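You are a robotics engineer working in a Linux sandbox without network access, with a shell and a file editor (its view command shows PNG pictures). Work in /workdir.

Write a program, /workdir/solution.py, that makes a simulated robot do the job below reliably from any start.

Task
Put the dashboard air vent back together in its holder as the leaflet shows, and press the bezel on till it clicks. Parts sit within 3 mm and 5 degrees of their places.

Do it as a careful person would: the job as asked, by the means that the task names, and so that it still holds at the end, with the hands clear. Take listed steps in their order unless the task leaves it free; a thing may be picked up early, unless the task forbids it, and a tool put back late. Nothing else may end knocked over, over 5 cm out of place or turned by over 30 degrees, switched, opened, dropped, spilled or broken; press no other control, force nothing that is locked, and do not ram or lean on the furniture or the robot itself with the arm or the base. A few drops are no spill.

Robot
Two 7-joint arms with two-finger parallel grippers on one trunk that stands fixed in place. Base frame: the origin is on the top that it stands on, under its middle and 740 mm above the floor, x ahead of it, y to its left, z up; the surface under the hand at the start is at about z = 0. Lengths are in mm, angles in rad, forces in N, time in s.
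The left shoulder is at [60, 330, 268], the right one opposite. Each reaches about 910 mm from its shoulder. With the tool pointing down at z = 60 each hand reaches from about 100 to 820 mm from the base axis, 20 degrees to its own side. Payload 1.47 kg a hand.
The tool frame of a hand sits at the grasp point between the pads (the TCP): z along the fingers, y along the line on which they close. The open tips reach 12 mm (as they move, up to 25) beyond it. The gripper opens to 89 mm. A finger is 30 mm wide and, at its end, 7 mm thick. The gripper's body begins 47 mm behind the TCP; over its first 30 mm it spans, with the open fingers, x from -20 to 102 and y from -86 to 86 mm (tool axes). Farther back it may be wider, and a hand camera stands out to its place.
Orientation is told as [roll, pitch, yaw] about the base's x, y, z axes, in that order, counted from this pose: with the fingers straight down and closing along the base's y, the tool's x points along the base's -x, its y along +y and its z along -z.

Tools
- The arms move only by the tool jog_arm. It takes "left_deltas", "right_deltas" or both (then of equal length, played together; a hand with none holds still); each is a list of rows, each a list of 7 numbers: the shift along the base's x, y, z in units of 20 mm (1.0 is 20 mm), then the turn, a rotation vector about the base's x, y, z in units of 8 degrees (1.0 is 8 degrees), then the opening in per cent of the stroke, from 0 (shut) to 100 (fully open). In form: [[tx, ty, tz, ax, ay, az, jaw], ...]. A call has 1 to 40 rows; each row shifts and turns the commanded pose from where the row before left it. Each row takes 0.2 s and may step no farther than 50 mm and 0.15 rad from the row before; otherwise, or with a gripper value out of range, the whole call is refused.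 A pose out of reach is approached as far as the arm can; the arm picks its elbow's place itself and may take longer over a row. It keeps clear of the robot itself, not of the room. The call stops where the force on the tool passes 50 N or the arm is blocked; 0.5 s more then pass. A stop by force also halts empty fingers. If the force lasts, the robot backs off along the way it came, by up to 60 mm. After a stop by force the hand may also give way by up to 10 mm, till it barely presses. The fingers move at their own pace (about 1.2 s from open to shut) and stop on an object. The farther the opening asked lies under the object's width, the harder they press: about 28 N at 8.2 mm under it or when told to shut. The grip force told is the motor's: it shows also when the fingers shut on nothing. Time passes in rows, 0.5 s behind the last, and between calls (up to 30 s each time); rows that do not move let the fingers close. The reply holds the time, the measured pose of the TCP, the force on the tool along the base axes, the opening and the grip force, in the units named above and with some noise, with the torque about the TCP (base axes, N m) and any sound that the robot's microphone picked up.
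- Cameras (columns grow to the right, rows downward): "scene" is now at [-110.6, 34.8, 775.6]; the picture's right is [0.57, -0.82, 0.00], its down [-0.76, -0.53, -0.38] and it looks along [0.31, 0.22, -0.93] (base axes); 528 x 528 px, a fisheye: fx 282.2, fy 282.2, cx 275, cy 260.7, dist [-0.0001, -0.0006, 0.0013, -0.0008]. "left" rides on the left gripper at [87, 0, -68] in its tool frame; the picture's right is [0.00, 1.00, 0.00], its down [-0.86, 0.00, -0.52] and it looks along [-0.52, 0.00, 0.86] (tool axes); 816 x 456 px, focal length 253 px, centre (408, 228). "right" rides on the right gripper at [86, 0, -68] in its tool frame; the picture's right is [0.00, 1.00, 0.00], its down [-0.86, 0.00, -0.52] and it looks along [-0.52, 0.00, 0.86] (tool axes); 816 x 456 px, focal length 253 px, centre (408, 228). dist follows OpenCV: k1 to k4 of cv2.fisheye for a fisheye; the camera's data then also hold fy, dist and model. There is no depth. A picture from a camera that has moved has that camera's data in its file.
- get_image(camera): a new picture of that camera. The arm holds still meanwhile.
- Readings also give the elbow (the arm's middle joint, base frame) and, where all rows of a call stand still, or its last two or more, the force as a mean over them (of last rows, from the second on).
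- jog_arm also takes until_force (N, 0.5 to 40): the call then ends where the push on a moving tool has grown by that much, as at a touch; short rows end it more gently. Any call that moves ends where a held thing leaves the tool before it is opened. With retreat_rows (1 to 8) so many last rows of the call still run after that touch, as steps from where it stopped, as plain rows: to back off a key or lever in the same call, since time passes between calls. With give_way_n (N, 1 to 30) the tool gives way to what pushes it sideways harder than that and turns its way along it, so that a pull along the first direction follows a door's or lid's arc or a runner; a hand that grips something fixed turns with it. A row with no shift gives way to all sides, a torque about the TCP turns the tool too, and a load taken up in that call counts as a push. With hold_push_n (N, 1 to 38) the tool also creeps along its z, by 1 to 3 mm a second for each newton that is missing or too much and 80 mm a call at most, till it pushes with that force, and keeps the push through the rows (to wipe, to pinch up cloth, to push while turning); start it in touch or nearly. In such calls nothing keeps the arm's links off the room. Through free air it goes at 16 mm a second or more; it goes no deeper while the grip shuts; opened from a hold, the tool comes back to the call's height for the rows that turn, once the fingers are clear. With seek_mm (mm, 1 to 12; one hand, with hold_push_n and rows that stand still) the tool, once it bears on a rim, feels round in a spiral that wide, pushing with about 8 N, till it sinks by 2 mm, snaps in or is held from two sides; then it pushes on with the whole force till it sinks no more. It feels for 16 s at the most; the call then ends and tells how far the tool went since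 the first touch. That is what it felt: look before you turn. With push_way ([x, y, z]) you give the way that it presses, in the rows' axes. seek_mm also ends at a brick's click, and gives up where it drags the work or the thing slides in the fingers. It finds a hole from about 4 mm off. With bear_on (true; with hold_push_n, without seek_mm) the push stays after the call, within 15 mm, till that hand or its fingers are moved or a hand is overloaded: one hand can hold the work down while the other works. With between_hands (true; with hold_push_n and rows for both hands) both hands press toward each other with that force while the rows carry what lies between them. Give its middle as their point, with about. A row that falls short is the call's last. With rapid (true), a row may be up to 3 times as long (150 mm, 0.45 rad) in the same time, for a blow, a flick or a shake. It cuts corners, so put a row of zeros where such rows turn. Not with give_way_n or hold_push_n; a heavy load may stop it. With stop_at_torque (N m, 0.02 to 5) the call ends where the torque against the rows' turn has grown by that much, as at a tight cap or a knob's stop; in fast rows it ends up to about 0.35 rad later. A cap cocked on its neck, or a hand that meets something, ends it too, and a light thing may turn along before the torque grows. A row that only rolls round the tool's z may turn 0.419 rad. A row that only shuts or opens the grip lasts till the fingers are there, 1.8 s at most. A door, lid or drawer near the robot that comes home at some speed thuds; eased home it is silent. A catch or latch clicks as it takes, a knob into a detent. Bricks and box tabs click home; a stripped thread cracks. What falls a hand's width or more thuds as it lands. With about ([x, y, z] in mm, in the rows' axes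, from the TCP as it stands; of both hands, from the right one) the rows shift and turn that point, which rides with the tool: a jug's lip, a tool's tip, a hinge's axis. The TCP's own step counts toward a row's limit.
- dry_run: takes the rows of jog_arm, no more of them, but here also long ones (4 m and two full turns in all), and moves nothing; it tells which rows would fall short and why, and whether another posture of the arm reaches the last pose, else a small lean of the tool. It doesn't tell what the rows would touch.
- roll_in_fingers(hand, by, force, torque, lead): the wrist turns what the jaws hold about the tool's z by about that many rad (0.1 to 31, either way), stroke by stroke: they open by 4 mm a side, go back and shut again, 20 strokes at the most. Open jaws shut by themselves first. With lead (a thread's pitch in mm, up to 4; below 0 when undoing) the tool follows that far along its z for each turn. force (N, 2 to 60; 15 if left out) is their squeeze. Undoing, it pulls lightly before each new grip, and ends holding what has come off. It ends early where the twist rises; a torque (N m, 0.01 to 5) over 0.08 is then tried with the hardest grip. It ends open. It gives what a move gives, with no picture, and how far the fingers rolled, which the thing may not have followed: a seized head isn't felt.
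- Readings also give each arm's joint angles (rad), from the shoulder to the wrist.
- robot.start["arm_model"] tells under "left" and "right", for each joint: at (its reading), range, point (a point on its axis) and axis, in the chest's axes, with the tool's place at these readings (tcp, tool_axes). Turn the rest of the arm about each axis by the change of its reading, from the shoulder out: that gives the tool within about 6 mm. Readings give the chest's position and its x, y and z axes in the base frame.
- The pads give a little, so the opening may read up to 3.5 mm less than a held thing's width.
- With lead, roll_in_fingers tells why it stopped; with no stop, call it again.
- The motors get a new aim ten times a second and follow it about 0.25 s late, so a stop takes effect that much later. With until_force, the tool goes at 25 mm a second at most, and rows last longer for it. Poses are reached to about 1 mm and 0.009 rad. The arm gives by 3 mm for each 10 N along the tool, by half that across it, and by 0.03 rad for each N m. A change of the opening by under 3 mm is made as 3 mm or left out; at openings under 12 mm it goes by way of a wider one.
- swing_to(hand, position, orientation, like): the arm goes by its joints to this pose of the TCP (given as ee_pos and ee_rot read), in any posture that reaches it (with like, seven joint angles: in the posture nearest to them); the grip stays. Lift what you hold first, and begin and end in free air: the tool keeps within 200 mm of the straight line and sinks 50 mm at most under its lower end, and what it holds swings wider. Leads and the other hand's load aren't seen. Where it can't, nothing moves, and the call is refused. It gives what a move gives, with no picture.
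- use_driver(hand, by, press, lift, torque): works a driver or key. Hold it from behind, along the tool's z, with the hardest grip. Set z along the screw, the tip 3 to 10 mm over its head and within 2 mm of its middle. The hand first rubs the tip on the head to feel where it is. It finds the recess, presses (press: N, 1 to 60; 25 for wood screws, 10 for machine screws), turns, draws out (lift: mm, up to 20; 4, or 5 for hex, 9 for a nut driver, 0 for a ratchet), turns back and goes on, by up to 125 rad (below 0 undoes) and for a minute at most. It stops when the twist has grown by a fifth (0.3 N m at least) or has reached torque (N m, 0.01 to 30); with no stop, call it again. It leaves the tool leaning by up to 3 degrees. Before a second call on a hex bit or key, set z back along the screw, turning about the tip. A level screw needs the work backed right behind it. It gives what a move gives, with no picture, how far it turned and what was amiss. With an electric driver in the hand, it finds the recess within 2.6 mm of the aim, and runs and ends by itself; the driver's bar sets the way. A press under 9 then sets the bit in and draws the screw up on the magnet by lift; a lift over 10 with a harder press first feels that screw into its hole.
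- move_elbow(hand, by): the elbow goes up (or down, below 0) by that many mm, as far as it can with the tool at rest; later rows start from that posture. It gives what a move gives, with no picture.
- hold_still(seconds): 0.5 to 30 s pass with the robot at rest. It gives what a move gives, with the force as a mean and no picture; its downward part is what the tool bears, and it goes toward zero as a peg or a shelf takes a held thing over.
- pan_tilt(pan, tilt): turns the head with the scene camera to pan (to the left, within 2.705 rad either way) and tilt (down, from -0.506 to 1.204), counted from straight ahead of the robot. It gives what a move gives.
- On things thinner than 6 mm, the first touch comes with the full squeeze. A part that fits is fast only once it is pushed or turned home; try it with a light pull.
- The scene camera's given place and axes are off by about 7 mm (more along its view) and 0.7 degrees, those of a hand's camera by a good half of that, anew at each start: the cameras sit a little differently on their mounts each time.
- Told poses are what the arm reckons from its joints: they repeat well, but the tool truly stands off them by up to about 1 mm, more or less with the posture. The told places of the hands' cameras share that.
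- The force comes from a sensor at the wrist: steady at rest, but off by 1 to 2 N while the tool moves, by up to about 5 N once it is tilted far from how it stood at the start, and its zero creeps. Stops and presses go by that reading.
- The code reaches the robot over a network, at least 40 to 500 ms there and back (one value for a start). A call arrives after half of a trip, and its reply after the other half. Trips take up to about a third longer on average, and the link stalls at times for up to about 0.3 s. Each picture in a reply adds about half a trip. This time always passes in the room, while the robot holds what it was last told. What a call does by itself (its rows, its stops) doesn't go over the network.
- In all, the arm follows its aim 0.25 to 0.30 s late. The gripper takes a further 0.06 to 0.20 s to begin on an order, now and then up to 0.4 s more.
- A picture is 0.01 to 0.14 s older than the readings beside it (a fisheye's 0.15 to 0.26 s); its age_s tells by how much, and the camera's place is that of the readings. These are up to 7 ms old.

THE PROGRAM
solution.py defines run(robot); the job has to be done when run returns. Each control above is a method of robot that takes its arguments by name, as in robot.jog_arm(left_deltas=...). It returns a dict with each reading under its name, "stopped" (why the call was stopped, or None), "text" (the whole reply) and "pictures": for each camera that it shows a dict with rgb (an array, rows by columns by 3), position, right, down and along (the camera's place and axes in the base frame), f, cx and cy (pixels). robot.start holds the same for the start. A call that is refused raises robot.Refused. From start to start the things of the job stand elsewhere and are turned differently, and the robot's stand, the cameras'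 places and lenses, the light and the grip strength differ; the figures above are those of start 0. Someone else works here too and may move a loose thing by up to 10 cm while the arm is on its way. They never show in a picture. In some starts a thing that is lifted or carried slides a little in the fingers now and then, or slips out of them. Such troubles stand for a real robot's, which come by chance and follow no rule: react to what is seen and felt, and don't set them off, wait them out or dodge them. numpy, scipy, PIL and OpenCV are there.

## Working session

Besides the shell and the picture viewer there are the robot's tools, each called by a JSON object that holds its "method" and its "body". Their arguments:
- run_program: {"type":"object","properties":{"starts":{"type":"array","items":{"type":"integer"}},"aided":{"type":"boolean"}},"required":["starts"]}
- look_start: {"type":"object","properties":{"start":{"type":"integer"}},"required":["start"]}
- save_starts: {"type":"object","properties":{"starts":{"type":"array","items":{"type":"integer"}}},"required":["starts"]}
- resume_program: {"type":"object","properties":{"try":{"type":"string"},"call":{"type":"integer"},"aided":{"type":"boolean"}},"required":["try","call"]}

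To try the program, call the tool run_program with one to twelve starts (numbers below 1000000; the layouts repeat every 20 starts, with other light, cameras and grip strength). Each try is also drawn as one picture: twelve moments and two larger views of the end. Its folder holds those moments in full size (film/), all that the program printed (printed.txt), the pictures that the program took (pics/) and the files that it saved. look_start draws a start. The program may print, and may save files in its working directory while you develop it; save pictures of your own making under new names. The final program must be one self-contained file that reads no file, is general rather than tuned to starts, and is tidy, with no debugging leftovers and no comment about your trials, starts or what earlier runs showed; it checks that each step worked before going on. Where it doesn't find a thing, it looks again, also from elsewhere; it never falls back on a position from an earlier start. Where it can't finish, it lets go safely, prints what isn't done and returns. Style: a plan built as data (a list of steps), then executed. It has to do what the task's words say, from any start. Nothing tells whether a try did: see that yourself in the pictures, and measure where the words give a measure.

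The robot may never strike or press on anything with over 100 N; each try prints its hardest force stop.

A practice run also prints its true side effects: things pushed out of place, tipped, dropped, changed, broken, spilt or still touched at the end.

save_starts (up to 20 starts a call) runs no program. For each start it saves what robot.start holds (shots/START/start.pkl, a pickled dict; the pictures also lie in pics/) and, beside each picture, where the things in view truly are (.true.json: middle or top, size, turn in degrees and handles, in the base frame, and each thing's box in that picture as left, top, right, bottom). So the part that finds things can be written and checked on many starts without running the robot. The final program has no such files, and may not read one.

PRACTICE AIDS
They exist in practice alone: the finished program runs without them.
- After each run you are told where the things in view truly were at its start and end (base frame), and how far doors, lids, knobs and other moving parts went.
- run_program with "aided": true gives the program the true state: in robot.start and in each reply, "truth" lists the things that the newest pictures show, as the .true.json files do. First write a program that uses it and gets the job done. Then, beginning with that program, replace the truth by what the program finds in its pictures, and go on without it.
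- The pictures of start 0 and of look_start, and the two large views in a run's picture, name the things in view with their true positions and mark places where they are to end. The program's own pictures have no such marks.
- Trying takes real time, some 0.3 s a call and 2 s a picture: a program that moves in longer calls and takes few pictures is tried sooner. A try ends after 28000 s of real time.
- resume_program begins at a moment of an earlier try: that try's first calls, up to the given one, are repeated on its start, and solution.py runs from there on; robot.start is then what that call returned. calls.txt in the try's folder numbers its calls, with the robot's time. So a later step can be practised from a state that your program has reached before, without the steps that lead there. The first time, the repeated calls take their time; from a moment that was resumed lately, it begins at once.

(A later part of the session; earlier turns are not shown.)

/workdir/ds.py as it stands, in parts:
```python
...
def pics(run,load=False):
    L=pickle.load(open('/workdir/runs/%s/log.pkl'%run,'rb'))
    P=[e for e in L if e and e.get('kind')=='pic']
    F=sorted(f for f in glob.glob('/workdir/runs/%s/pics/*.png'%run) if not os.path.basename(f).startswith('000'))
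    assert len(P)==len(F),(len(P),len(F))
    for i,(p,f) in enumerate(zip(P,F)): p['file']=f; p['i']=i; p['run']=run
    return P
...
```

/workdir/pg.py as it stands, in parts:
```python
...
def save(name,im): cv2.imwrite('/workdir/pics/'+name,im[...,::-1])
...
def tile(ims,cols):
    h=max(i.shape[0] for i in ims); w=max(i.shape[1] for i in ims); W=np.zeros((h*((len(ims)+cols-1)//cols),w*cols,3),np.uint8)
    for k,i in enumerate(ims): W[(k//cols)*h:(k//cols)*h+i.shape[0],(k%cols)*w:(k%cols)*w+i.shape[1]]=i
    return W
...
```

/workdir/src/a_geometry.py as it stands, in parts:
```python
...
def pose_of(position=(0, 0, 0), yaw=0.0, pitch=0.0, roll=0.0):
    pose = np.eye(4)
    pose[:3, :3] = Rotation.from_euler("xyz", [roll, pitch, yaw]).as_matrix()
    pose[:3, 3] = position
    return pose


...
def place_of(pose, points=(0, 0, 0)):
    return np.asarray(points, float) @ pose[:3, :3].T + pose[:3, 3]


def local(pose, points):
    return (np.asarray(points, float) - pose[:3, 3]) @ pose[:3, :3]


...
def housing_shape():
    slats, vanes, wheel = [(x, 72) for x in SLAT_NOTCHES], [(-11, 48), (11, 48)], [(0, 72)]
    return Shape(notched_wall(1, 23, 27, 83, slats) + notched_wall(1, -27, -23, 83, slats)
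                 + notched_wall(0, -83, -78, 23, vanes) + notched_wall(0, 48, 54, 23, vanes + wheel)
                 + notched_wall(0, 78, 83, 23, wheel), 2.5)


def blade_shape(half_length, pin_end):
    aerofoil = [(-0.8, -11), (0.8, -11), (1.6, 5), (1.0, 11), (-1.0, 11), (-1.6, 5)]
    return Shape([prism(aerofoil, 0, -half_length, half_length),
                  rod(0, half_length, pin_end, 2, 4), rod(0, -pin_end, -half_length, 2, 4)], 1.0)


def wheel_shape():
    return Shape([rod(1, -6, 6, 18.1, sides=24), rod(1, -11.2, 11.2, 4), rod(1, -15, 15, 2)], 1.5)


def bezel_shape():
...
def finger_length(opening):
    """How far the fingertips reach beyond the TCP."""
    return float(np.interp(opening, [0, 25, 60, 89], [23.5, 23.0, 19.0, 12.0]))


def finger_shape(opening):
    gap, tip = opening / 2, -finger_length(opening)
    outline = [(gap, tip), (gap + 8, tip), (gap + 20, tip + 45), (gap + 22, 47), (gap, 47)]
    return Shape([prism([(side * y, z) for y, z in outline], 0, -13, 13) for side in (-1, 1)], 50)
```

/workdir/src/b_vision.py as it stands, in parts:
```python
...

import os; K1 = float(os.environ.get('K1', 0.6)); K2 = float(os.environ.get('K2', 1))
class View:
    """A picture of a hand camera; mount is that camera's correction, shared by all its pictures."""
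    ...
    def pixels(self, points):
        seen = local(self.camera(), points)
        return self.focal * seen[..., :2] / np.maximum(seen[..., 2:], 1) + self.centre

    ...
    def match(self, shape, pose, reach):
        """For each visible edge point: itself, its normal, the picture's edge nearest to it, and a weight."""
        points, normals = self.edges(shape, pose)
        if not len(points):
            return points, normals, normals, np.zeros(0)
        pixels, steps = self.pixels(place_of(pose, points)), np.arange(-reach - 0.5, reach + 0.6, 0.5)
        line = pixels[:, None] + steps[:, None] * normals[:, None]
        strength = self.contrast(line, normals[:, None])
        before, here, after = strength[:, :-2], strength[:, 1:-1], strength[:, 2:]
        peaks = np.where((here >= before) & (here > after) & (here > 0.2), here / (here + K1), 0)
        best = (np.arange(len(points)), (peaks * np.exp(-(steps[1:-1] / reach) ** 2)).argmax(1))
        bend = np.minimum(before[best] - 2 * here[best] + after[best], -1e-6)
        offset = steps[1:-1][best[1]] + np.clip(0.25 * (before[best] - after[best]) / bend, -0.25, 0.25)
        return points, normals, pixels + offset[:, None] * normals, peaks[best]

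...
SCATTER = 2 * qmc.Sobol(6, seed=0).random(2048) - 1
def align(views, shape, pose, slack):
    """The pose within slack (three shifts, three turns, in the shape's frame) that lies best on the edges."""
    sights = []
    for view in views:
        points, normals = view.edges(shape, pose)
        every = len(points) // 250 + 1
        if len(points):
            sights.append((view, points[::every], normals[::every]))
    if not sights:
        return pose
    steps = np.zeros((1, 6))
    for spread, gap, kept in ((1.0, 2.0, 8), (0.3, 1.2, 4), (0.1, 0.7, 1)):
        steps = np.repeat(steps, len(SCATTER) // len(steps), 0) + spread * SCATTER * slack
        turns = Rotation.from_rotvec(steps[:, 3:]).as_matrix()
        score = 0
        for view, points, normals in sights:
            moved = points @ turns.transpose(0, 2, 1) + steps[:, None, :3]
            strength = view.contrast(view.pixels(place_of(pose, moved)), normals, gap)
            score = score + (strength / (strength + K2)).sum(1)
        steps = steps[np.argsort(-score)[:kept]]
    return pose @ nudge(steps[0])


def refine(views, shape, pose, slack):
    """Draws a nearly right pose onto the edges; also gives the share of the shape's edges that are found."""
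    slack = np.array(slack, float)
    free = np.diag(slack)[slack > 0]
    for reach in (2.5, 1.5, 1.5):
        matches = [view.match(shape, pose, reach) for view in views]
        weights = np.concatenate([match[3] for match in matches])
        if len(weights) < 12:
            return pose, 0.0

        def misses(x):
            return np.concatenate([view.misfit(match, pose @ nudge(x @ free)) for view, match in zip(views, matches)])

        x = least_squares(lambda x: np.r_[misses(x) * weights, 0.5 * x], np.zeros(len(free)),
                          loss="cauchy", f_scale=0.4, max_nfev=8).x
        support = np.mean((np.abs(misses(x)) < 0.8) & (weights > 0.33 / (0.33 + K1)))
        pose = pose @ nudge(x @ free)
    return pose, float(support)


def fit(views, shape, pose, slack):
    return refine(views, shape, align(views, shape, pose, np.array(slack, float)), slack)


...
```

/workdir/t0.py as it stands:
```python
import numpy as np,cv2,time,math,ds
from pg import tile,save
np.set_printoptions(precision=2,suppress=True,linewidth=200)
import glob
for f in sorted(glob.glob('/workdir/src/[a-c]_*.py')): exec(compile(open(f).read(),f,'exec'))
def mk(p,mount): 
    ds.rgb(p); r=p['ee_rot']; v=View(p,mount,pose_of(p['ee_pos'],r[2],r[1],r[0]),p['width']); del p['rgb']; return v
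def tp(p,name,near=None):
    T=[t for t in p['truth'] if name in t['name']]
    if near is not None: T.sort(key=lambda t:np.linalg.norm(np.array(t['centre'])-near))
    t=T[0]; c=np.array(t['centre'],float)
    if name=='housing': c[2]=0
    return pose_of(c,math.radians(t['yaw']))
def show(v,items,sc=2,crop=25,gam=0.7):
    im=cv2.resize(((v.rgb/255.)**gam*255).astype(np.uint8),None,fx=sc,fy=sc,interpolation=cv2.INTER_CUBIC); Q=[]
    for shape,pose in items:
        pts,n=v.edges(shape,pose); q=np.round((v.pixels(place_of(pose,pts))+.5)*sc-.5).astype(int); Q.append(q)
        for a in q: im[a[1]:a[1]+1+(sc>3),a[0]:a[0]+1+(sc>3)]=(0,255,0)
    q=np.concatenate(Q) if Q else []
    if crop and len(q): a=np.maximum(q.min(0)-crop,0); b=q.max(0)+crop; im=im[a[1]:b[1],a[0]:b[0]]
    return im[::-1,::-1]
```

```bash
cd /workdir; python3 - <<'E'
s=open('src/b_vision.py').read()
s=s.replace("here / (here + K1)","here / (here + 1.0)").replace("(strength + K2)","(strength + 2.0)").replace("weights > 0.33 / (0.33 + K1)","weights > 0.25").replace("import os; K1 = float(os.environ.get('K1', 0.6)); K2 = float(os.environ.get('K2', 1))\n","")
open('src/b_vision.py','w').write(s)
E
cat > t4.py <<'E'
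from t0 import *
import pickle,sys
M=pickle.load(open('mounts.pkl','rb'))
S=dict(housing=housing_shape(),slat=blade_shape(22.2,26),vane=blade_shape(62,66),wheel=wheel_shape(),bezel=bezel_shape())
D=dict(slat=25.5,vane=25.5,wheel=31,bezel=17.5)
name=sys.argv[1]; ims=[]; E=[]
for r in ds.RUNS[1:]:
    P=ds.pics(r)
    for a in P:
        if a['tag'] not in('above '+name,'stuck '+name) or a['width']<1: continue
        T=tp(a,name,a['ee_pos']-[0,0,25]); v=mk(a,M[r,a['hand']]); tr=local(v.hand_pose,T[:3,3])
        n=v.hand_pose@pose_of((0,0,-D[name]))
        sl=dict(slat=(0.5,1.5,9,0,0,0),vane=(2,1.5,9,0,.08,.012),wheel=(3,1.5,9,0,0,0),bezel=(3,1.5,9,0.01,.06,.012))[name]
        pose,s=fit([v],S[name],n,sl); d=np.linalg.inv(v.hand_pose)@pose
        v.screens.append((S[name],pose)); HT=tp(a,'housing'); hp,hs=fit([v],S['housing'],HT,(3,3,0.5,0,0,.02))
        rel=(pose[:3,3]-hp[:3,3])-(T[:3,3]-HT[:3,3]); rel=rel@v.hand_pose[:3,:3]
        e=d[:3,3]-tr; E.append([*e,s,*rel,hs])
        if name!='slat' or abs(e[2])>1.2 or abs(tr[2]+25.5)>1.5: print(r,a['i'],a['tag'],'true',tr.round(1),'est',d[:3,3].round(1),'rot',(Rotation.from_matrix(d[:3,:3]).as_rotvec()*57.3).round(1),round(s,2),'rel err',rel.round(1),round(hs,2))
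        if abs(e[2])>1.2: ims.append(show(v,[(S[name],pose)],dict(slat=6,vane=2,wheel=4,bezel=1)[name]))
E=np.array(E); print('mean',E.mean(0),'\nsd',E.std(0),'\nmin',E.min(0),'\nmax',E.max(0))
if ims: save(name+'.png',tile(ims,8))
E
for n in slat vane wheel bezel; do echo $n; python3 t4.py $n; done
```

```text
slat
013_start1 27 stuck slat true [  0.8  -0.2 -26.2] est [  0.3  -0.1 -19.6] rot [0. 0. 0.] 0.56 rel err [1.8 0.8 6.6] 0.77
013_start1 32 above slat true [ -0.4   0.  -25.2] est [  0.8  -0.4 -18.3] rot [ 0. -0. -0.] 0.61 rel err [2.6 0.5 6.8] 0.78
013_start1 42 above slat true [ -1.3   0.4 -26.3] est [  0.8  -0.3 -19.8] rot [-0.  0.  0.] 0.61 rel err [3.6 0.2 6.7] 0.72
013_start1 43 stuck slat true [ -1.6  -0.  -25.8] est [  0.9   0.  -20.2] rot [0. 0. 0.] 0.58 rel err [3.9 0.8 5.9] 0.68
013_start1 44 stuck slat true [ -0.5   0.5 -26.1] est [  1.5   0.  -20.7] rot [0. 0. 0.] 0.57 rel err [3.5 0.5 5.7] 0.76
013_start3 24 above slat true [  0.5   0.5 -25.5] est [ -0.6  -0.1 -23.5] rot [-0.  0. -0.] 0.67 rel err [-1.6 -0.3  1.8] 0.89
013_start3 38 above slat true [  0.8  -0.5 -25.1] est [ -0.2  -0.5 -23.6] rot [ 0.  0. -0.] 0.7 rel err [-1.2  0.4  1.5] 0.89
013_start3 39 stuck slat true [  0.6  -0.2 -25.4] est [  0.5  -0.6 -16.2] rot [ 0.  0. -0.] 0.65 rel err [-0.1  0.1  9. ] 0.9
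013_start3 44 above slat true [  0.5  -0.1 -25.7] est [ -0.5  -0.5 -23.7] rot [ 0.  0. -0.] 0.65 rel err [-0.6  0.1  1.8] 0.83
013_start5 21 above slat true [ -0.7   0.9 -26.1] est [ -2.   -0.4 -24.2] rot [0. 0. 0.] 0.71 rel err [-0.7 -0.5  2.2] 0.82
013_start5 31 above slat true [  0.    0.6 -25.6] est [  1.1  -0.6 -17.8] rot [-0. -0. -0.] 0.7 rel err [ 1.6 -0.1  8. ] 0.78
013_start5 36 above slat true [ -0.2   0.8 -26.6] est [ -1.9  -0.5 -23.8] rot [0. 0. 0.] 0.71 rel err [-1.4 -0.3  2.8] 0.81
013_start5 41 above slat true [ -0.8  -0.1 -26.3] est [ -2.1  -0.6 -24.4] rot [-0. -0.  0.] 0.68 rel err [-1.   0.5  2. ] 0.75
013_start5 46 above slat true [  0.3   0.8 -25.6] est [ -1.9  -0.3 -23.3] rot [-0. -0. -0.] 0.7 rel err [-1.8 -0.3  2.4] 0.78
013_start8 43 above slat true [  0.1   0.  -25.4] est [  0.5   0.6 -27. ] rot [-0. -0.  0.] 0.57 rel err [ 1.   0.4 -1.4] 0.76
013_start10 21 above slat true [  0.2   0.1 -22.8] est [ -1.4  -0.1 -18.4] rot [0. 0. 0.] 0.65 rel err [-2.4 -0.   4.6] 0.83
013_start10 26 above slat true [  0.4  -0.4 -25.9] est [  0.4  -0.5 -16.3] rot [-0. -0.  0.] 0.68 rel err [-0.8  0.2  9.5] 0.8
013_start10 35 above slat true [ -0.   -0.2 -25.6] est [ -3.9  -0.5 -17.5] rot [-0. -0. -0.] 0.72 rel err [-4.6 -0.2  8.1] 0.78
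013_start10 40 above slat true [  0.7  -0.4 -25.5] est [ -2.1  -0.2 -19.3] rot [ 0. -0. -0.] 0.64 rel err [-3.4  0.4  6.2] 0.76
013_start10 45 above slat true [ -0.1  -0.6 -24.9] est [ -2.8  -0.4 -19.6] rot [-0. -0. -0.] 0.64 rel err [-3.1  0.5  5.3] 0.72
013_start16 35 above slat true [  0.9   0.8 -24. ] est [  2.4   1.1 -17. ] rot [ 0. -0. -0.] 0.45 rel err [ 2.6 -0.   7.2] 0.64
013_start16 36 stuck slat true [  0.5   0.1 -23.7] est [  0.    0.7 -14.5] rot [ 0. -0.  0.] 0.4 rel err [0.7 0.5 9.4] 0.76
013_start16 37 stuck slat true [  0.7   0.2 -23.5] est [ -0.5   1.  -13.9] rot [0. 0. 0.] 0.41 rel err [-0.3  0.6  9.8] 0.68
013_start16 38 stuck slat true [  0.7  -0.1 -23.5] est [ -0.1   1.1 -14. ] rot [0. 0. 0.] 0.42 rel err [0.2 0.9 9.5] 0.76
013_start16 39 stuck slat true [  1.    0.3 -23.1] est [  5.1   1.  -20.9] rot [ 0.  0. -0.] 0.5 rel err [5.2 0.5 2.2] 0.68
013_start16 40 stuck slat true [  1.6   0.2 -23.8] est [  0.7   0.9 -15.1] rot [0. 0. 0.] 0.4 rel err [0.1 0.6 8.9] 0.78
013_start16 41 stuck slat true [  1.1   0.3 -23.3] est [ -0.4   1.  -13.7] rot [ 0.  0. -0.] 0.41 rel err [-0.5  0.5  9.6] 0.66
013_start16 42 stuck slat true [  1.4   0.3 -23.9] est [  0.8   1.  -15.3] rot [ 0.  0. -0.] 0.44 rel err [0.3 0.6 8.7] 0.77
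013_start16 47 above slat true [  0.3   0.1 -26.2] est [  1.2   0.9 -19.6] rot [-0.  0.  0.] 0.5 rel err [2.  0.7 7. ] 0.73
013_start16 52 above slat true [  0.3   0.7 -21.2] est [ -5.5   1.1 -16.1] rot [ 0. -0. -0.] 0.51 rel err [-4.7  0.1  5.6] 0.77
013_start16 53 stuck slat true [ -0.2   0.2 -21.3] est [  0.5   0.8 -15.7] rot [ 0. -0. -0.] 0.5 rel err [1.7 0.4 5.8] 0.68
013_start16 54 stuck slat true [  0.    0.8 -21.6] est [ -4.7   1.1 -17. ] rot [-0. -0.  0.] 0.53 rel err [-3.6  0.2  4.8] 0.68
013_start16 59 above slat true [ -0.   -0.3 -25.8] est [  1.1   0.8 -18.7] rot [-0. -0. -0.] 0.49 rel err [2.4 0.7 7.4] 0.75
013_start16 64 above slat true [  0.2  -0.1 -25.7] est [ -0.2   0.6 -16.1] rot [0. 0. 0.] 0.53 rel err [0.9 0.3 9.8] 0.64
013_start17 21 above slat true [ -0.2  -0.2 -25.4] est [  1.4  -0.  -16.5] rot [-0.  0.  0.] 0.54 rel err [ 1.1 -0.3  9. ] 0.75
013_start17 35 above slat true [  0.4  -0.9 -25.1] est [  3.3  -0.2 -18.6] rot [ 0.  0. -0.] 0.67 rel err [2.9 0.5 6.5] 0.77
013_start19 35 above slat true [  0.3  -0.3 -24.5] est [  1.    1.1 -15. ] rot [ 0. -0. -0.] 0.32 rel err [0.3 0.9 9.6] 0.75
013_start19 36 stuck slat true [ -0.7  -0.3 -25.1] est [ -0.2   2.6 -13.8] rot [0. 0. 0.] 0.3 rel err [ 0.4  2.1 11.4] 0.75
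013_start19 37 stuck slat true [ -0.4   0.5 -24.9] est [  1.3   1.3 -15.6] rot [ 0.  0. -0.] 0.32 rel err [1.4 0.3 9.4] 0.73
013_start19 38 stuck slat true [ -0.    0.6 -24.6] est [  2.4   1.6 -17.3] rot [-0. -0. -0.] 0.32 rel err [2.3 0.4 7.3] 0.73
013_start19 39 stuck slat true [  0.    0.6 -24.7] est [  1.    1.5 -15.7] rot [ 0.  0. -0.] 0.31 rel err [0.6 0.2 9.3] 0.74
013_start19 40 stuck slat true [ -0.1   0.5 -24.6] est [  3.2   1.8 -18.3] rot [-0. -0.  0.] 0.3 rel err [3.2 0.5 6.5] 0.74
013_start19 41 stuck slat true [  0.4   0.8 -25.2] est [  2.7   1.5 -17.6] rot [-0.  0. -0.] 0.32 rel err [1.9 0.2 7.7] 0.71
013_start19 42 stuck slat true [ -0.4   0.5 -24.5] est [  0.1   1.9 -14.2] rot [ 0. -0. -0.] 0.24 rel err [ 0.3  0.7 10.4] 0.77
013_start19 47 above slat true [  0.4   0.3 -25.2] est [  1.1   1.5 -16. ] rot [ 0. -0.  0.] 0.31 rel err [0.4 0.7 9.6] 0.68
mean [-0.18  0.28  4.82  0.54  0.33  0.36  4.93  0.75] 
sd [1.8  0.78 3.89 0.13 1.94 0.4  3.9  0.06] 
min [-5.87 -1.47 -1.56  0.24 -4.72 -0.46 -1.36  0.64] 
max [ 4.05  2.88 11.32  0.72  5.21  2.05 11.45  0.9 ]
vane
013_start1 7 above vane true [  0.8   0.  -25.3] est [ -2.2   0.5 -18.7] rot [-0.   4.5  0.4] 0.7 rel err [-3.7  0.1  6.9] 0.81
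013_start1 12 above vane true [ -0.1   0.3 -25. ] est [ -3.    0.6 -18.1] rot [-0.   5.2  0.5] 0.67 rel err [-3.5 -0.   6.9] 0.81
013_start3 7 above vane true [  0.7   0.1 -25.6] est [ -3.6   0.5 -15.9] rot [-0.   7.5  0.5] 0.66 rel err [-4.4  0.2  9.8] 0.81
013_start5 7 above vane true [ -0.6  -0.6 -25.1] est [ -4.7   0.2 -17.2] rot [-0.   5.9  0.4] 0.67 rel err [-4.  -0.2  8. ] 0.79
013_start5 12 above vane true [  0.4  -0.4 -25.1] est [ -0.3   0.7 -18.5] rot [-0.   6.6  0.4] 0.61 rel err [-0.1 -0.   6.4] 0.78
013_start8 7 above vane true [ -0.3   0.2 -25.3] est [ -6.   -0.2 -14.8] rot [ 0.   6.6 -0.3] 0.6 rel err [-5.4 -0.3 10.5] 0.76
013_start8 12 above vane true [  1.3   0.6 -24.7] est [ -4.3   0.1 -15.6] rot [ 0.   6.  -0.3] 0.6 rel err [-5.3 -0.4  9.1] 0.72
013_start10 7 above vane true [  0.9   0.2 -25.6] est [ -3.4   0.4 -19.5] rot [ 0.   4.4 -0.2] 0.72 rel err [-3.  -0.   6.3] 0.84
013_start10 12 above vane true [  0.7  -0.1 -25.2] est [ -4.1   0.2 -18.7] rot [ 0.   5.1 -0.3] 0.66 rel err [-3.6  0.4  7. ] 0.85
013_start16 7 above vane true [  0.4   0.4 -25.1] est [ -2.2  -0.  -16. ] rot [ 0.   8.3 -0.1] 0.53 rel err [-1.   0.5  9.2] 0.89
013_start16 8 stuck vane true [  0.7   0.3 -25.8] est [ -4.6   0.  -16.6] rot [ 0.   5.4 -0.2] 0.59 rel err [-3.3  0.   9.4] 0.86
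013_start16 9 stuck vane true [  0.5   0.3 -25.7] est [ -4.5   0.2 -15.9] rot [ 0.   5.7 -0.2] 0.58 rel err [-3.2 -0.  10. ] 0.9
013_start16 10 stuck vane true [  0.5   0.3 -25.7] est [ -4.5   0.1 -16. ] rot [ 0.   5.9 -0.2] 0.59 rel err [-3.3 -0.   9.8] 0.89
013_start16 11 stuck vane true [  0.5   0.3 -25.7] est [ -4.7   0.1 -15.5] rot [ 0.   6.  -0.2] 0.59 rel err [-3.4 -0.1 10.3] 0.9
013_start16 12 stuck vane true [  0.5   0.3 -25.7] est [ -4.7   0.1 -15.6] rot [ 0.   5.9 -0.2] 0.59 rel err [-3.4 -0.1 10.2] 0.9
013_start16 13 stuck vane true [  0.5   0.3 -25.7] est [ -4.7   0.2 -15.4] rot [ 0.   6.  -0.2] 0.59 rel err [-3.5 -0.  10.4] 0.89
013_start16 14 stuck vane true [  0.4   0.9 -25.4] est [ -4.9   0.2 -15.4] rot [ 0.   5.9 -0.2] 0.58 rel err [-3.3 -0.5 10.2] 0.92
013_start16 19 above vane true [ -0.2   0.6 -24.9] est [ -3.4   0.1 -15.6] rot [ 0.   6.5 -0.2] 0.54 rel err [-1.7 -0.1  9.2] 0.82
013_start16 20 stuck vane true [ -0.4   0.5 -25.8] est [ -3.   -0.2 -15.8] rot [ 0.   6.7 -0.2] 0.6 rel err [-0.8 -0.2  9.8] 0.8
013_start16 21 stuck vane true [ -0.5   0.3 -25.7] est [ -3.5  -0.2 -15.1] rot [ 0.   7.2 -0.2] 0.6 rel err [-1.   0.2 10.3] 0.79
013_start16 22 stuck vane true [ -0.6   0.3 -25.4] est [ -4.2  -0.3 -14.6] rot [ 0.   6.8 -0.2] 0.57 rel err [-1.5  0.2 10.4] 0.77
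013_start16 23 stuck vane true [ -0.6   0.3 -25.4] est [ -3.2  -0.3 -15.4] rot [ 0.   6.6 -0.2] 0.57 rel err [-0.5  0.2  9.6] 0.77
013_start16 24 stuck vane true [ -0.6   0.3 -25.4] est [ -3.2  -0.3 -15.6] rot [ 0.   6.4 -0.2] 0.59 rel err [-0.5  0.2  9.4] 0.78
013_start16 25 stuck vane true [ -0.6   0.3 -25.4] est [ -2.9  -0.3 -14.4] rot [ 0.   7.6 -0.3] 0.59 rel err [-0.2  0.2 10.5] 0.78
013_start16 26 stuck vane true [ -0.6   0.3 -25.5] est [ -3.4  -0.3 -15.3] rot [ 0.   6.7 -0.2] 0.59 rel err [-0.7  0.2  9.7] 0.77
013_start17 7 above vane true [  1.4  -0.5 -25.5] est [ -2.2   0.3 -18.5] rot [0.  4.4 0.3] 0.66 rel err [-3.6  0.5  6.7] 0.8
013_start17 12 above vane true [  0.4   0.1 -25.5] est [ -3.3   1.  -18.3] rot [-0.   5.   0.2] 0.58 rel err [-3.7  0.5  7. ] 0.78
013_start19 7 above vane true [ -0.   -0.5 -25.7] est [ -5.8  -0.5 -15.1] rot [-0.   8.3 -0.2] 0.63 rel err [-4.8  0.7 10.3] 0.88
013_start19 8 stuck vane true [ -0.1   0.3 -25. ] est [ -4.6  -0.2 -14.8] rot [-0.   4.   0.1] 0.65 rel err [-3.3  0.  10.2] 0.84
013_start19 9 stuck vane true [  0.4   0.2 -26.1] est [ -3.9  -0.2 -15.6] rot [0.  3.8 0.1] 0.67 rel err [-3.1  0.  10.5] 0.85
013_start19 10 stuck vane true [  0.4   0.3 -26.1] est [ -3.8  -0.1 -15.7] rot [0.  3.7 0.1] 0.7 rel err [-3.1  0.  10.5] 0.84
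013_start19 11 stuck vane true [  0.4   0.2 -26.1] est [ -3.8  -0.2 -15.7] rot [0.  3.7 0.1] 0.67 rel err [-3.   0.  10.4] 0.85
013_start19 12 stuck vane true [  0.4  -0.7 -26.1] est [ -4.   -0.2 -16.1] rot [0.  4.3 0. ] 0.68 rel err [-3.2  1.  10. ] 0.85
013_start19 13 stuck vane true [  0.4  -0.7 -26.1] est [ -3.9  -0.2 -16.1] rot [0.  4.1 0.1] 0.69 rel err [-3.1  1.  10. ] 0.85
013_start19 14 stuck vane true [  0.4   0.2 -26.1] est [ -3.7  -0.3 -15.8] rot [0.  3.6 0.1] 0.67 rel err [-3.   0.  10.3] 0.86
013_start19 19 above vane true [  0.6   0.  -25.5] est [ -4.9  -0.4 -17.1] rot [-0.   7.3 -0.1] 0.64 rel err [-4.5 -0.2  8.1] 0.89
013_start19 20 stuck vane true [  0.6  -0.6 -24.6] est [ -5.   -0.5 -17.4] rot [-0.   6.9 -0.1] 0.61 rel err [-4.5  0.3  7.1] 0.88
013_start19 21 stuck vane true [  0.2  -0.6 -24.5] est [ -4.8  -0.4 -17. ] rot [-0.   6.3 -0. ] 0.63 rel err [-3.7  0.6  7.3] 0.86
013_start19 22 stuck vane true [  0.5  -0.1 -25.1] est [ -3.9  -0.5 -15.8] rot [-0.   3.5  0.2] 0.68 rel err [-3.2  0.   9.2] 0.84
013_start19 23 stuck vane true [  0.5  -0.1 -25.1] est [ -3.8  -0.5 -15.6] rot [-0.   3.3  0.2] 0.67 rel err [-3.1  0.   9.4] 0.84
013_start19 24 stuck vane true [  0.5  -0.1 -25.1] est [ -3.9  -0.5 -15.8] rot [-0.   3.4  0.2] 0.68 rel err [-3.2  0.   9.3] 0.85
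013_start19 25 stuck vane true [  0.5  -0.1 -25.1] est [ -3.9  -0.5 -16. ] rot [-0.   3.6  0.2] 0.68 rel err [-3.2  0.   9. ] 0.84
013_start19 26 stuck vane true [  0.5   0.  -25.1] est [ -4.9  -0.6 -17.9] rot [-0.   7.1 -0.1] 0.63 rel err [-4.2 -0.2  7.1] 0.85
mean [-4.15 -0.14  9.16  0.63 -2.97  0.12  9.11  0.83] 
sd [1.12 0.48 1.4  0.05 1.34 0.31 1.37 0.05] 
min [-5.8  -0.76  6.1   0.53 -5.42 -0.5   6.26  0.72] 
max [-0.71  1.1  10.98  0.72 -0.1   0.97 10.5   0.92]
wheel
013_start1 56 above wheel true [  0.1  -0.7 -30.5] est [  1.2   0.1 -32.4] rot [ 0. -0.  0.] 0.76 rel err [ 0.8  0.  -1.7] 0.71
013_start5 53 above wheel true [ -0.4   0.6 -31.6] est [ -2.4   0.2 -30.1] rot [0. 0. 0.] 0.48 rel err [-0.4 -0.6  1.6] 0.66
013_start8 55 above wheel true [  0.1   1.1 -31.1] est [ -1.1   0.6 -29.1] rot [ 0. -0. -0.] 0.82 rel err [-1.5  0.   1.1] 0.64
013_start10 52 above wheel true [ -1.7   1.  -35.5] est [ -2.7   0.5 -34.1] rot [0. 0. 0.] 0.71 rel err [-0.   0.2  1. ] 0.77
013_start16 75 above wheel true [  0.   -0.4 -31.5] est [ -2.    0.5 -30.4] rot [-0.  0. -0.] 0.59 rel err [-1.5  0.5  1.7] 0.77
013_start17 51 above wheel true [  0.8   0.9 -31.2] est [ -1.2   0.6 -29.9] rot [-0. -0. -0.] 0.71 rel err [-1.5 -0.4  1.6] 0.72
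013_start19 70 above wheel true [  0.4  -0.  -30.9] est [ -1.6  -0.6 -28.9] rot [ 0. -0.  0.] 0.53 rel err [-0.9  0.7  1.8] 0.71
mean [-1.32 -0.07  1.05  0.66 -0.71  0.06  1.01  0.71] 
sd [1.08 0.62 1.26 0.12 0.84 0.41 1.13 0.05] 
min [-2.07 -0.57 -1.92  0.48 -1.53 -0.56 -1.65  0.64] 
max [1.13 0.97 2.05 0.82 0.81 0.7  1.79 0.77]
bezel
013_start1 63 above bezel true [ -0.3  -0.1 -17.1] est [  0.1   1.  -17.9] rot [ 0.2 -0.1  0.5] 0.87 rel err [-0.5  0.6 -0.5] 0.7
013_start3 57 above bezel true [ -0.2  -0.1 -17.1] est [  1.3   0.3 -17.4] rot [ 0.6  0.4 -0.2] 0.78 rel err [ 1.1  0.6 -0.6] 0.76
013_start5 60 above bezel true [ -0.1  -1.3 -18.3] est [ -0.2   0.1 -18.7] rot [0.4 0.1 0.2] 0.84 rel err [-0.2  0.  -0.2] 0.69
013_start5 61 stuck bezel true [ -0.1  -0.4 -18.5] est [ -0.4   0.5 -18.8] rot [-2.   0.4  0.1] 0.67 rel err [-2.9 -0.6 -0.4] 0.44
013_start5 62 stuck bezel true [  0.   -1.3 -19.1] est [ -0.5   0.  -19. ] rot [-0.1 -0.   0.2] 0.8 rel err [-2.4 -0.3 -0.9] 0.36
013_start8 62 above bezel true [  0.3   0.1 -17.6] est [  1.3  -0.6 -19.2] rot [ 0.4 -0.3  0.5] 0.7 rel err [ 0.8 -0.9 -1.3] 0.66
013_start10 59 above bezel true [  0.1  -0.1 -18.3] est [ -0.8  -0.4 -19.8] rot [ 0.3 -0.5  0.3] 0.69 rel err [ 0.2 -0.6 -0.9] 0.68
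013_start16 82 above bezel true [  1.4   0.6 -16.7] est [  0.3  -0.  -17.6] rot [ 0.   0.1 -0.1] 0.8 rel err [ 0.6  0.  -0.8] 0.63
013_start16 83 stuck bezel true [  0.4   0.7 -16.8] est [ -0.6   0.1 -17.2] rot [ 0.6 -0.2 -0. ] 0.77 rel err [ 1.4 -0.1 -1.2] 0.5
013_start16 84 stuck bezel true [  0.6   0.5 -17. ] est [ -2.3  -0.1 -17.5] rot [-0.6 -0.3 -0. ] 0.7 rel err [-1.5 -0.1 -1. ] 0.44
013_start16 85 stuck bezel true [  0.7   0.8 -16.9] est [  0.2   0.2 -17.5] rot [ 0.1 -0.  -0. ] 0.76 rel err [ 2.7 -0.1 -1.4] 0.54
013_start16 86 stuck bezel true [  1.3   0.1 -17.1] est [ -0.8  -0.1 -17.5] rot [ 0.  -0.1 -0. ] 0.82 rel err [-0.2  0.5 -0.6] 0.5
013_start16 87 stuck bezel true [  0.4   0.8 -17.2] est [  0.2   0.1 -17.5] rot [-0.1  0.1 -0. ] 0.81 rel err [ 1.7 -0.1 -0.7] 0.55
013_start16 88 stuck bezel true [  1.2   0.6 -16.9] est [ -0.6   0.  -17.1] rot [ 0.1 -0.1 -0. ] 0.83 rel err [-0.3  0.1 -0.6] 0.51
013_start16 89 stuck bezel true [  0.6   0.7 -17.1] est [  0.3  -0.  -17.1] rot [ 0.4  0.1 -0. ] 0.77 rel err [ 1.8 -0.2 -0.5] 0.51
013_start17 58 above bezel true [  0.9   0.3 -18.8] est [  1.5   0.3 -19.5] rot [ 0.2  0.3 -0.1] 0.8 rel err [ 0.5 -0.4 -0.7] 0.73
013_start19 77 above bezel true [ -0.5  -0.5 -24.6] est [ -0.4  -1.1 -24.4] rot [-0.6  2.   0.1] 0.7 rel err [0.4 0.2 0.2] 0.68
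013_start19 78 stuck bezel true [ -0.5  -0.5 -23.8] est [ -0.5  -0.9 -24.5] rot [-0.1  2.   0.2] 0.76 rel err [-2.1 -0.1 -0.6] 0.49
013_start19 79 stuck bezel true [ -0.4  -0.5 -24.6] est [ -0.5  -1.  -24.4] rot [-0.2  2.   0.2] 0.76 rel err [ 0.3 -0.1 -0.6] 0.53
013_start19 80 stuck bezel true [ -0.3  -0.3 -24.6] est [ -0.3  -0.9 -24.4] rot [-0.1  1.9  0.1] 0.75 rel err [ 0.3 -0.1 -0.5] 0.53
013_start19 81 stuck bezel true [ -0.3  -0.  -24.1] est [ -0.3  -1.  -24.6] rot [-0.2  1.5  0.1] 0.74 rel err [ 0.4 -0.4 -0.9] 0.62
013_start19 82 stuck bezel true [ -0.5  -0.2 -24.2] est [ -0.1  -1.  -24.3] rot [-0.1  1.6  0.1] 0.74 rel err [ 0.7 -0.2 -0.3] 0.55
013_start19 83 stuck bezel true [  0.2   0.4 -24.4] est [ -0.4  -0.5 -24.4] rot [-0.1  1.5  0.1] 0.74 rel err [-0.4 -0.5 -0.2] 0.58
mean [-0.36 -0.23 -0.42  0.77  0.1  -0.12 -0.66  0.57] 
sd [0.94 0.71 0.47 0.05 1.32 0.36 0.36 0.1 ] 
min [-2.82 -1.02 -1.62  0.67 -2.93 -0.94 -1.39  0.36] 
max [1.49 1.37 0.23 0.87 2.68 0.64 0.22 0.76]
```

```bash
cd /workdir; python3 - <<'E'
s=open('src/b_vision.py').read()
s=s.replace('''            score = score + (strength / (strength + 2.0)).sum(1)''','''            rarity = (normals @ np.linalg.inv(normals.T @ normals + np.eye(2)) * normals).sum(1)
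            score = score + strength / (strength + 2.0) @ rarity''')
s=s.replace('''        steps = np.repeat(steps, len(SCATTER) // len(steps), 0) + spread * SCATTER * slack
''','''        steps = np.clip(np.repeat(steps, len(SCATTER) // len(steps), 0) + spread * SCATTER * slack, -slack, slack)
''')
open('src/b_vision.py','w').write(s)
s=open('src/a_geometry.py').read()
s=s.replace("gap, tip = opening / 2, -finger_length(opening)","gap, tip = opening / 2 - 2, -finger_length(opening) - 1").replace("(gap + 8, tip), (gap + 20, tip + 45), (gap + 22, 47)","(gap + 10, tip), (gap + 22, tip + 45), (gap + 24, 47)")
open('src/a_geometry.py','w').write(s)
s=open('t4.py').read()
s=s.replace("if a['tag'] not in('above '+name,'stuck '+name) or a['width']<1: continue","if a['tag']!='above '+name or a['width']<1: continue").replace("if name!='slat' or abs(e[2])>1.2 or abs(tr[2]+25.5)>1.5:","if abs(e[2])>1.5 or abs(tr[2]+D[name])>2:").replace("if abs(e[2])>1.2: ims","if abs(e[2])>1.5 and len(ims)<8: ims").replace("slat=(0.5,1.5,9","slat=(0,1.5,9").replace("wheel=(3,1.5","wheel=(1,1.5")
open('t4.py','w').write(s)
E
for n in slat vane wheel bezel; do echo $n; python3 t4.py $n; done
```

```text
slat
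013_start1 21 above slat true [ -0.3  -0.  -24.6] est [ -0.    0.1 -26.5] rot [-0.  0.  0.] 0.46 rel err [ 2.1  0.6 -1.9] 0.76
013_start1 32 above slat true [ -0.4   0.  -25.2] est [  0.    0.1 -27.8] rot [ 0. -0. -0.] 0.47 rel err [ 1.7  1.  -2.6] 0.78
013_start1 37 above slat true [  0.3  -0.2 -24.9] est [ -0.    0.2 -26.9] rot [ 0. -0.  0.] 0.47 rel err [ 1.2  1.1 -1.5] 0.72
013_start1 42 above slat true [ -1.3   0.4 -26.3] est [ -0.   -0.6 -30.1] rot [-0.  0.  0.] 0.38 rel err [ 2.8 -0.1 -3.6] 0.71
013_start1 49 above slat true [  0.    0.8 -25.3] est [  0.    0.2 -27.7] rot [-0. -0.  0.] 0.45 rel err [ 1.3  0.2 -2. ] 0.73
013_start10 21 above slat true [  0.2   0.1 -22.8] est [  0.   -0.1 -20.2] rot [0. 0. 0.] 0.58 rel err [-1.  -0.1  2.7] 0.83
013_start10 26 above slat true [  0.4  -0.4 -25.9] est [  0.   -0.3 -23.3] rot [-0. -0.  0.] 0.68 rel err [-1.2  0.3  2.5] 0.8
013_start10 35 above slat true [ -0.   -0.2 -25.6] est [  0.   -0.5 -23. ] rot [-0. -0. -0.] 0.61 rel err [-0.7 -0.1  2.6] 0.78
013_start10 40 above slat true [  0.7  -0.4 -25.5] est [  0.   -0.2 -22.2] rot [ 0. -0. -0.] 0.62 rel err [-1.3  0.4  3.3] 0.75
013_start16 35 above slat true [  0.9   0.8 -24. ] est [  0.    1.6 -27.1] rot [ 0. -0. -0.] 0.47 rel err [ 0.2  0.5 -2.9] 0.63
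013_start16 47 above slat true [  0.3   0.1 -26.2] est [ -0.    0.3 -28.3] rot [-0.  0.  0.] 0.45 rel err [ 0.7 -0.  -1.7] 0.73
013_start16 52 above slat true [  0.3   0.7 -21.2] est [ -0.    0.3 -23.7] rot [ 0. -0. -0.] 0.45 rel err [ 0.8 -0.7 -2. ] 0.79
013_start16 59 above slat true [ -0.   -0.3 -25.8] est [ -0.   -0.  -28.3] rot [-0. -0. -0.] 0.43 rel err [ 1.3 -0.1 -2.3] 0.75
013_start17 26 above slat true [  0.4  -0.5 -25.5] est [  0.    0.1 -23.4] rot [-0.  0.  0.] 0.56 rel err [-0.5  0.4  2.3] 0.79
013_start17 44 above slat true [  0.5  -0.5 -26.3] est [  0.    0.3 -24.7] rot [ 0.  0. -0.] 0.5 rel err [-0.6  0.5  1.8] 0.73
013_start19 35 above slat true [  0.3  -0.3 -24.5] est [  0.    1.1 -15.8] rot [ 0. -0. -0.] 0.47 rel err [-0.6  0.9  8.8] 0.75
013_start19 47 above slat true [  0.4   0.3 -25.2] est [ -0.    1.4 -16.5] rot [ 0. -0.  0.] 0.52 rel err [-0.7  0.6  9.2] 0.69
mean [-0.21 -0.03  0.35  0.55  0.22  0.18  0.47  0.77] 
sd [0.53 0.71 2.63 0.09 1.   0.43 2.61 0.06] 
min [-1.6  -1.44 -3.81  0.38 -1.3  -0.67 -3.6   0.63] 
max [1.35 1.47 8.73 0.73 2.77 1.11 9.18 0.9 ]
vane
013_start1 7 above vane true [  0.8   0.  -25.3] est [ -1.3   0.2 -10.9] rot [ 0.  -4.7 -0.1] 0.69 rel err [-2.8 -0.3 14.7] 0.83
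013_start1 12 above vane true [ -0.1   0.3 -25. ] est [-1.9  0.2 -9. ] rot [ 0.  -5.7 -0.1] 0.67 rel err [-2.4 -0.5 16.1] 0.85
013_start3 7 above vane true [  0.7   0.1 -25.6] est [-2.6 -0.3 -1.7] rot [-0.  -6.8 -0.3] 0.68 rel err [-3.4 -0.6 24. ] 0.81
013_start5 7 above vane true [ -0.6  -0.6 -25.1] est [-3.8 -0.4 -4.7] rot [-0.  -7.1 -0.3] 0.67 rel err [-3.1 -0.8 20.6] 0.82
013_start5 12 above vane true [  0.4  -0.4 -25.1] est [-3.5 -0.1 -1.4] rot [ -0.1 -13.8  -0.4] 0.63 rel err [-3.3 -0.7 23.4] 0.81
013_start8 7 above vane true [ -0.3   0.2 -25.3] est [-4.5  0.1 -1.3] rot [ -0.  -12.5   0.2] 0.57 rel err [-4.   0.1 24. ] 0.76
013_start8 12 above vane true [  1.3   0.6 -24.7] est [-2.6  0.4 -6.3] rot [-0.  -6.4  0.2] 0.56 rel err [-3.6 -0.1 18.4] 0.73
013_start10 7 above vane true [  0.9   0.2 -25.6] est [ -2.3   0.6 -11.7] rot [ 0.  -5.   0.1] 0.61 rel err [-1.9  0.2 14.1] 0.85
013_start10 12 above vane true [  0.7  -0.1 -25.2] est [ -3.4   0.3 -15.8] rot [ 0.   1.5 -0.1] 0.63 rel err [-2.9  0.6  9.9] 0.87
013_start16 7 above vane true [  0.4   0.4 -25.1] est [-3.8  0.2 -4. ] rot [-0.  -6.8  0.1] 0.61 rel err [-2.6  0.6 21.3] 0.89
013_start16 19 above vane true [ -0.2   0.6 -24.9] est [-3.9  0.2 -5.8] rot [-0.  -6.8  0. ] 0.58 rel err [-2.1  0.  19. ] 0.82
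013_start17 7 above vane true [  1.4  -0.5 -25.5] est [ -1.8  -0.  -14.2] rot [ 0.   0.5 -0.2] 0.68 rel err [-3.3  0.2 11.1] 0.84
013_start17 12 above vane true [  0.4   0.1 -25.5] est [ -2.1   0.7 -10.3] rot [-0.  -5.2 -0.2] 0.63 rel err [-2.5  0.2 15. ] 0.82
013_start19 7 above vane true [ -0.   -0.5 -25.7] est [-3.8 -0.1 -8.6] rot [-0.  -0.8  0.4] 0.7 rel err [-2.8  1.  16.8] 0.89
013_start19 19 above vane true [  0.6   0.  -25.5] est [-2.8  0.1 -9.2] rot [-0.  -4.5  0.6] 0.74 rel err [-2.4  0.3 16. ] 0.89
mean [-3.36  0.1  17.62  0.64 -2.87  0.02 17.62  0.83] 
sd [0.73 0.33 4.34 0.05 0.56 0.51 4.3  0.04] 
min [-4.2  -0.47  9.38  0.56 -3.96 -0.83  9.87  0.73] 
max [-1.79  0.55 24.01  0.74 -1.9   1.02 24.03  0.89]
wheel
013_start5 53 above wheel true [ -0.4   0.6 -31.6] est [ -2.6   0.1 -29.9] rot [0. 0. 0.] 0.67 rel err [-0.5 -0.6  1.8] 0.66
013_start8 55 above wheel true [  0.1   1.1 -31.1] est [ -1.2   0.5 -28.9] rot [ 0. -0. -0.] 0.84 rel err [-1.7 -0.   1.2] 0.64
013_start10 52 above wheel true [ -1.7   1.  -35.5] est [ -3.1   0.4 -33.6] rot [0. 0. 0.] 0.67 rel err [-0.4  0.1  1.5] 0.77
013_start17 51 above wheel true [  0.8   0.9 -31.2] est [ -1.6   0.5 -29.5] rot [-0. -0. -0.] 0.75 rel err [-1.9 -0.5  2. ] 0.72
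013_start19 70 above wheel true [  0.4  -0.  -30.9] est [ -1.9  -0.5 -28.7] rot [ 0. -0.  0.] 0.67 rel err [-1.1  0.7  2. ] 0.71
mean [-1.76 -0.12  1.7   0.74 -1.15  0.01  1.66  0.71] 
sd [0.68 0.6  0.47 0.07 0.57 0.43 0.39 0.05] 
min [-2.41 -0.61  0.73  0.67 -1.86 -0.61  1.    0.64] 
max [-0.42  0.85  2.23  0.84 -0.42  0.74  2.11  0.77]
bezel
013_start19 77 above bezel true [ -0.5  -0.5 -24.6] est [ -0.4  -1.4 -25. ] rot [-0.2  1.6  0.3] 0.62 rel err [ 0.4 -0.1 -0.4] 0.68
mean [-0.11  0.15 -0.58  0.78  0.05  0.   -0.41  0.69] 
sd [0.83 0.73 0.23 0.08 0.34 0.41 0.27 0.04] 
min [-2.   -0.83 -0.92  0.62 -0.45 -0.59 -0.73  0.63] 
max [ 0.61  1.37 -0.2   0.87  0.53  0.65  0.21  0.76]
```

```bash
cd /workdir; cat > z5.py <<'E'
from t0 import *
import pickle
M=pickle.load(open('mounts.pkl','rb'))
S=dict(slat=blade_shape(22.2,26),vane=blade_shape(62,66))
ims=[]
for name in ('vane','slat'):
  for r in ('013_start1','013_start5','013_start17','013_start19'):
    a=[p for p in ds.pics(r) if p['tag']=='above '+name and p['width']>1][1]; v=mk(a,M[r,a['hand']]); v.screens=[]
    n=v.hand_pose@pose_of((0,0,-25.5))
    im=show(v,[(S[name],n)],6,0); u,w=v.pixels(place_of(n,(-62 if name=='vane' else -22,0,0)))
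    u=int((816-u)*6); w=int((456-w)*6); ims.append(im[w-170:w+90,u-90:u+90])
    if name=='vane':
        u,w=v.pixels(place_of(n,(62,0,0))); u=int((816-u)*6); w=int((456-w)*6); ims.append(im[w-130:w+130,u-90:u+90])
save('a.png',tile(ims,8))
E
python3 z5.py
```

```text
(no output)
```

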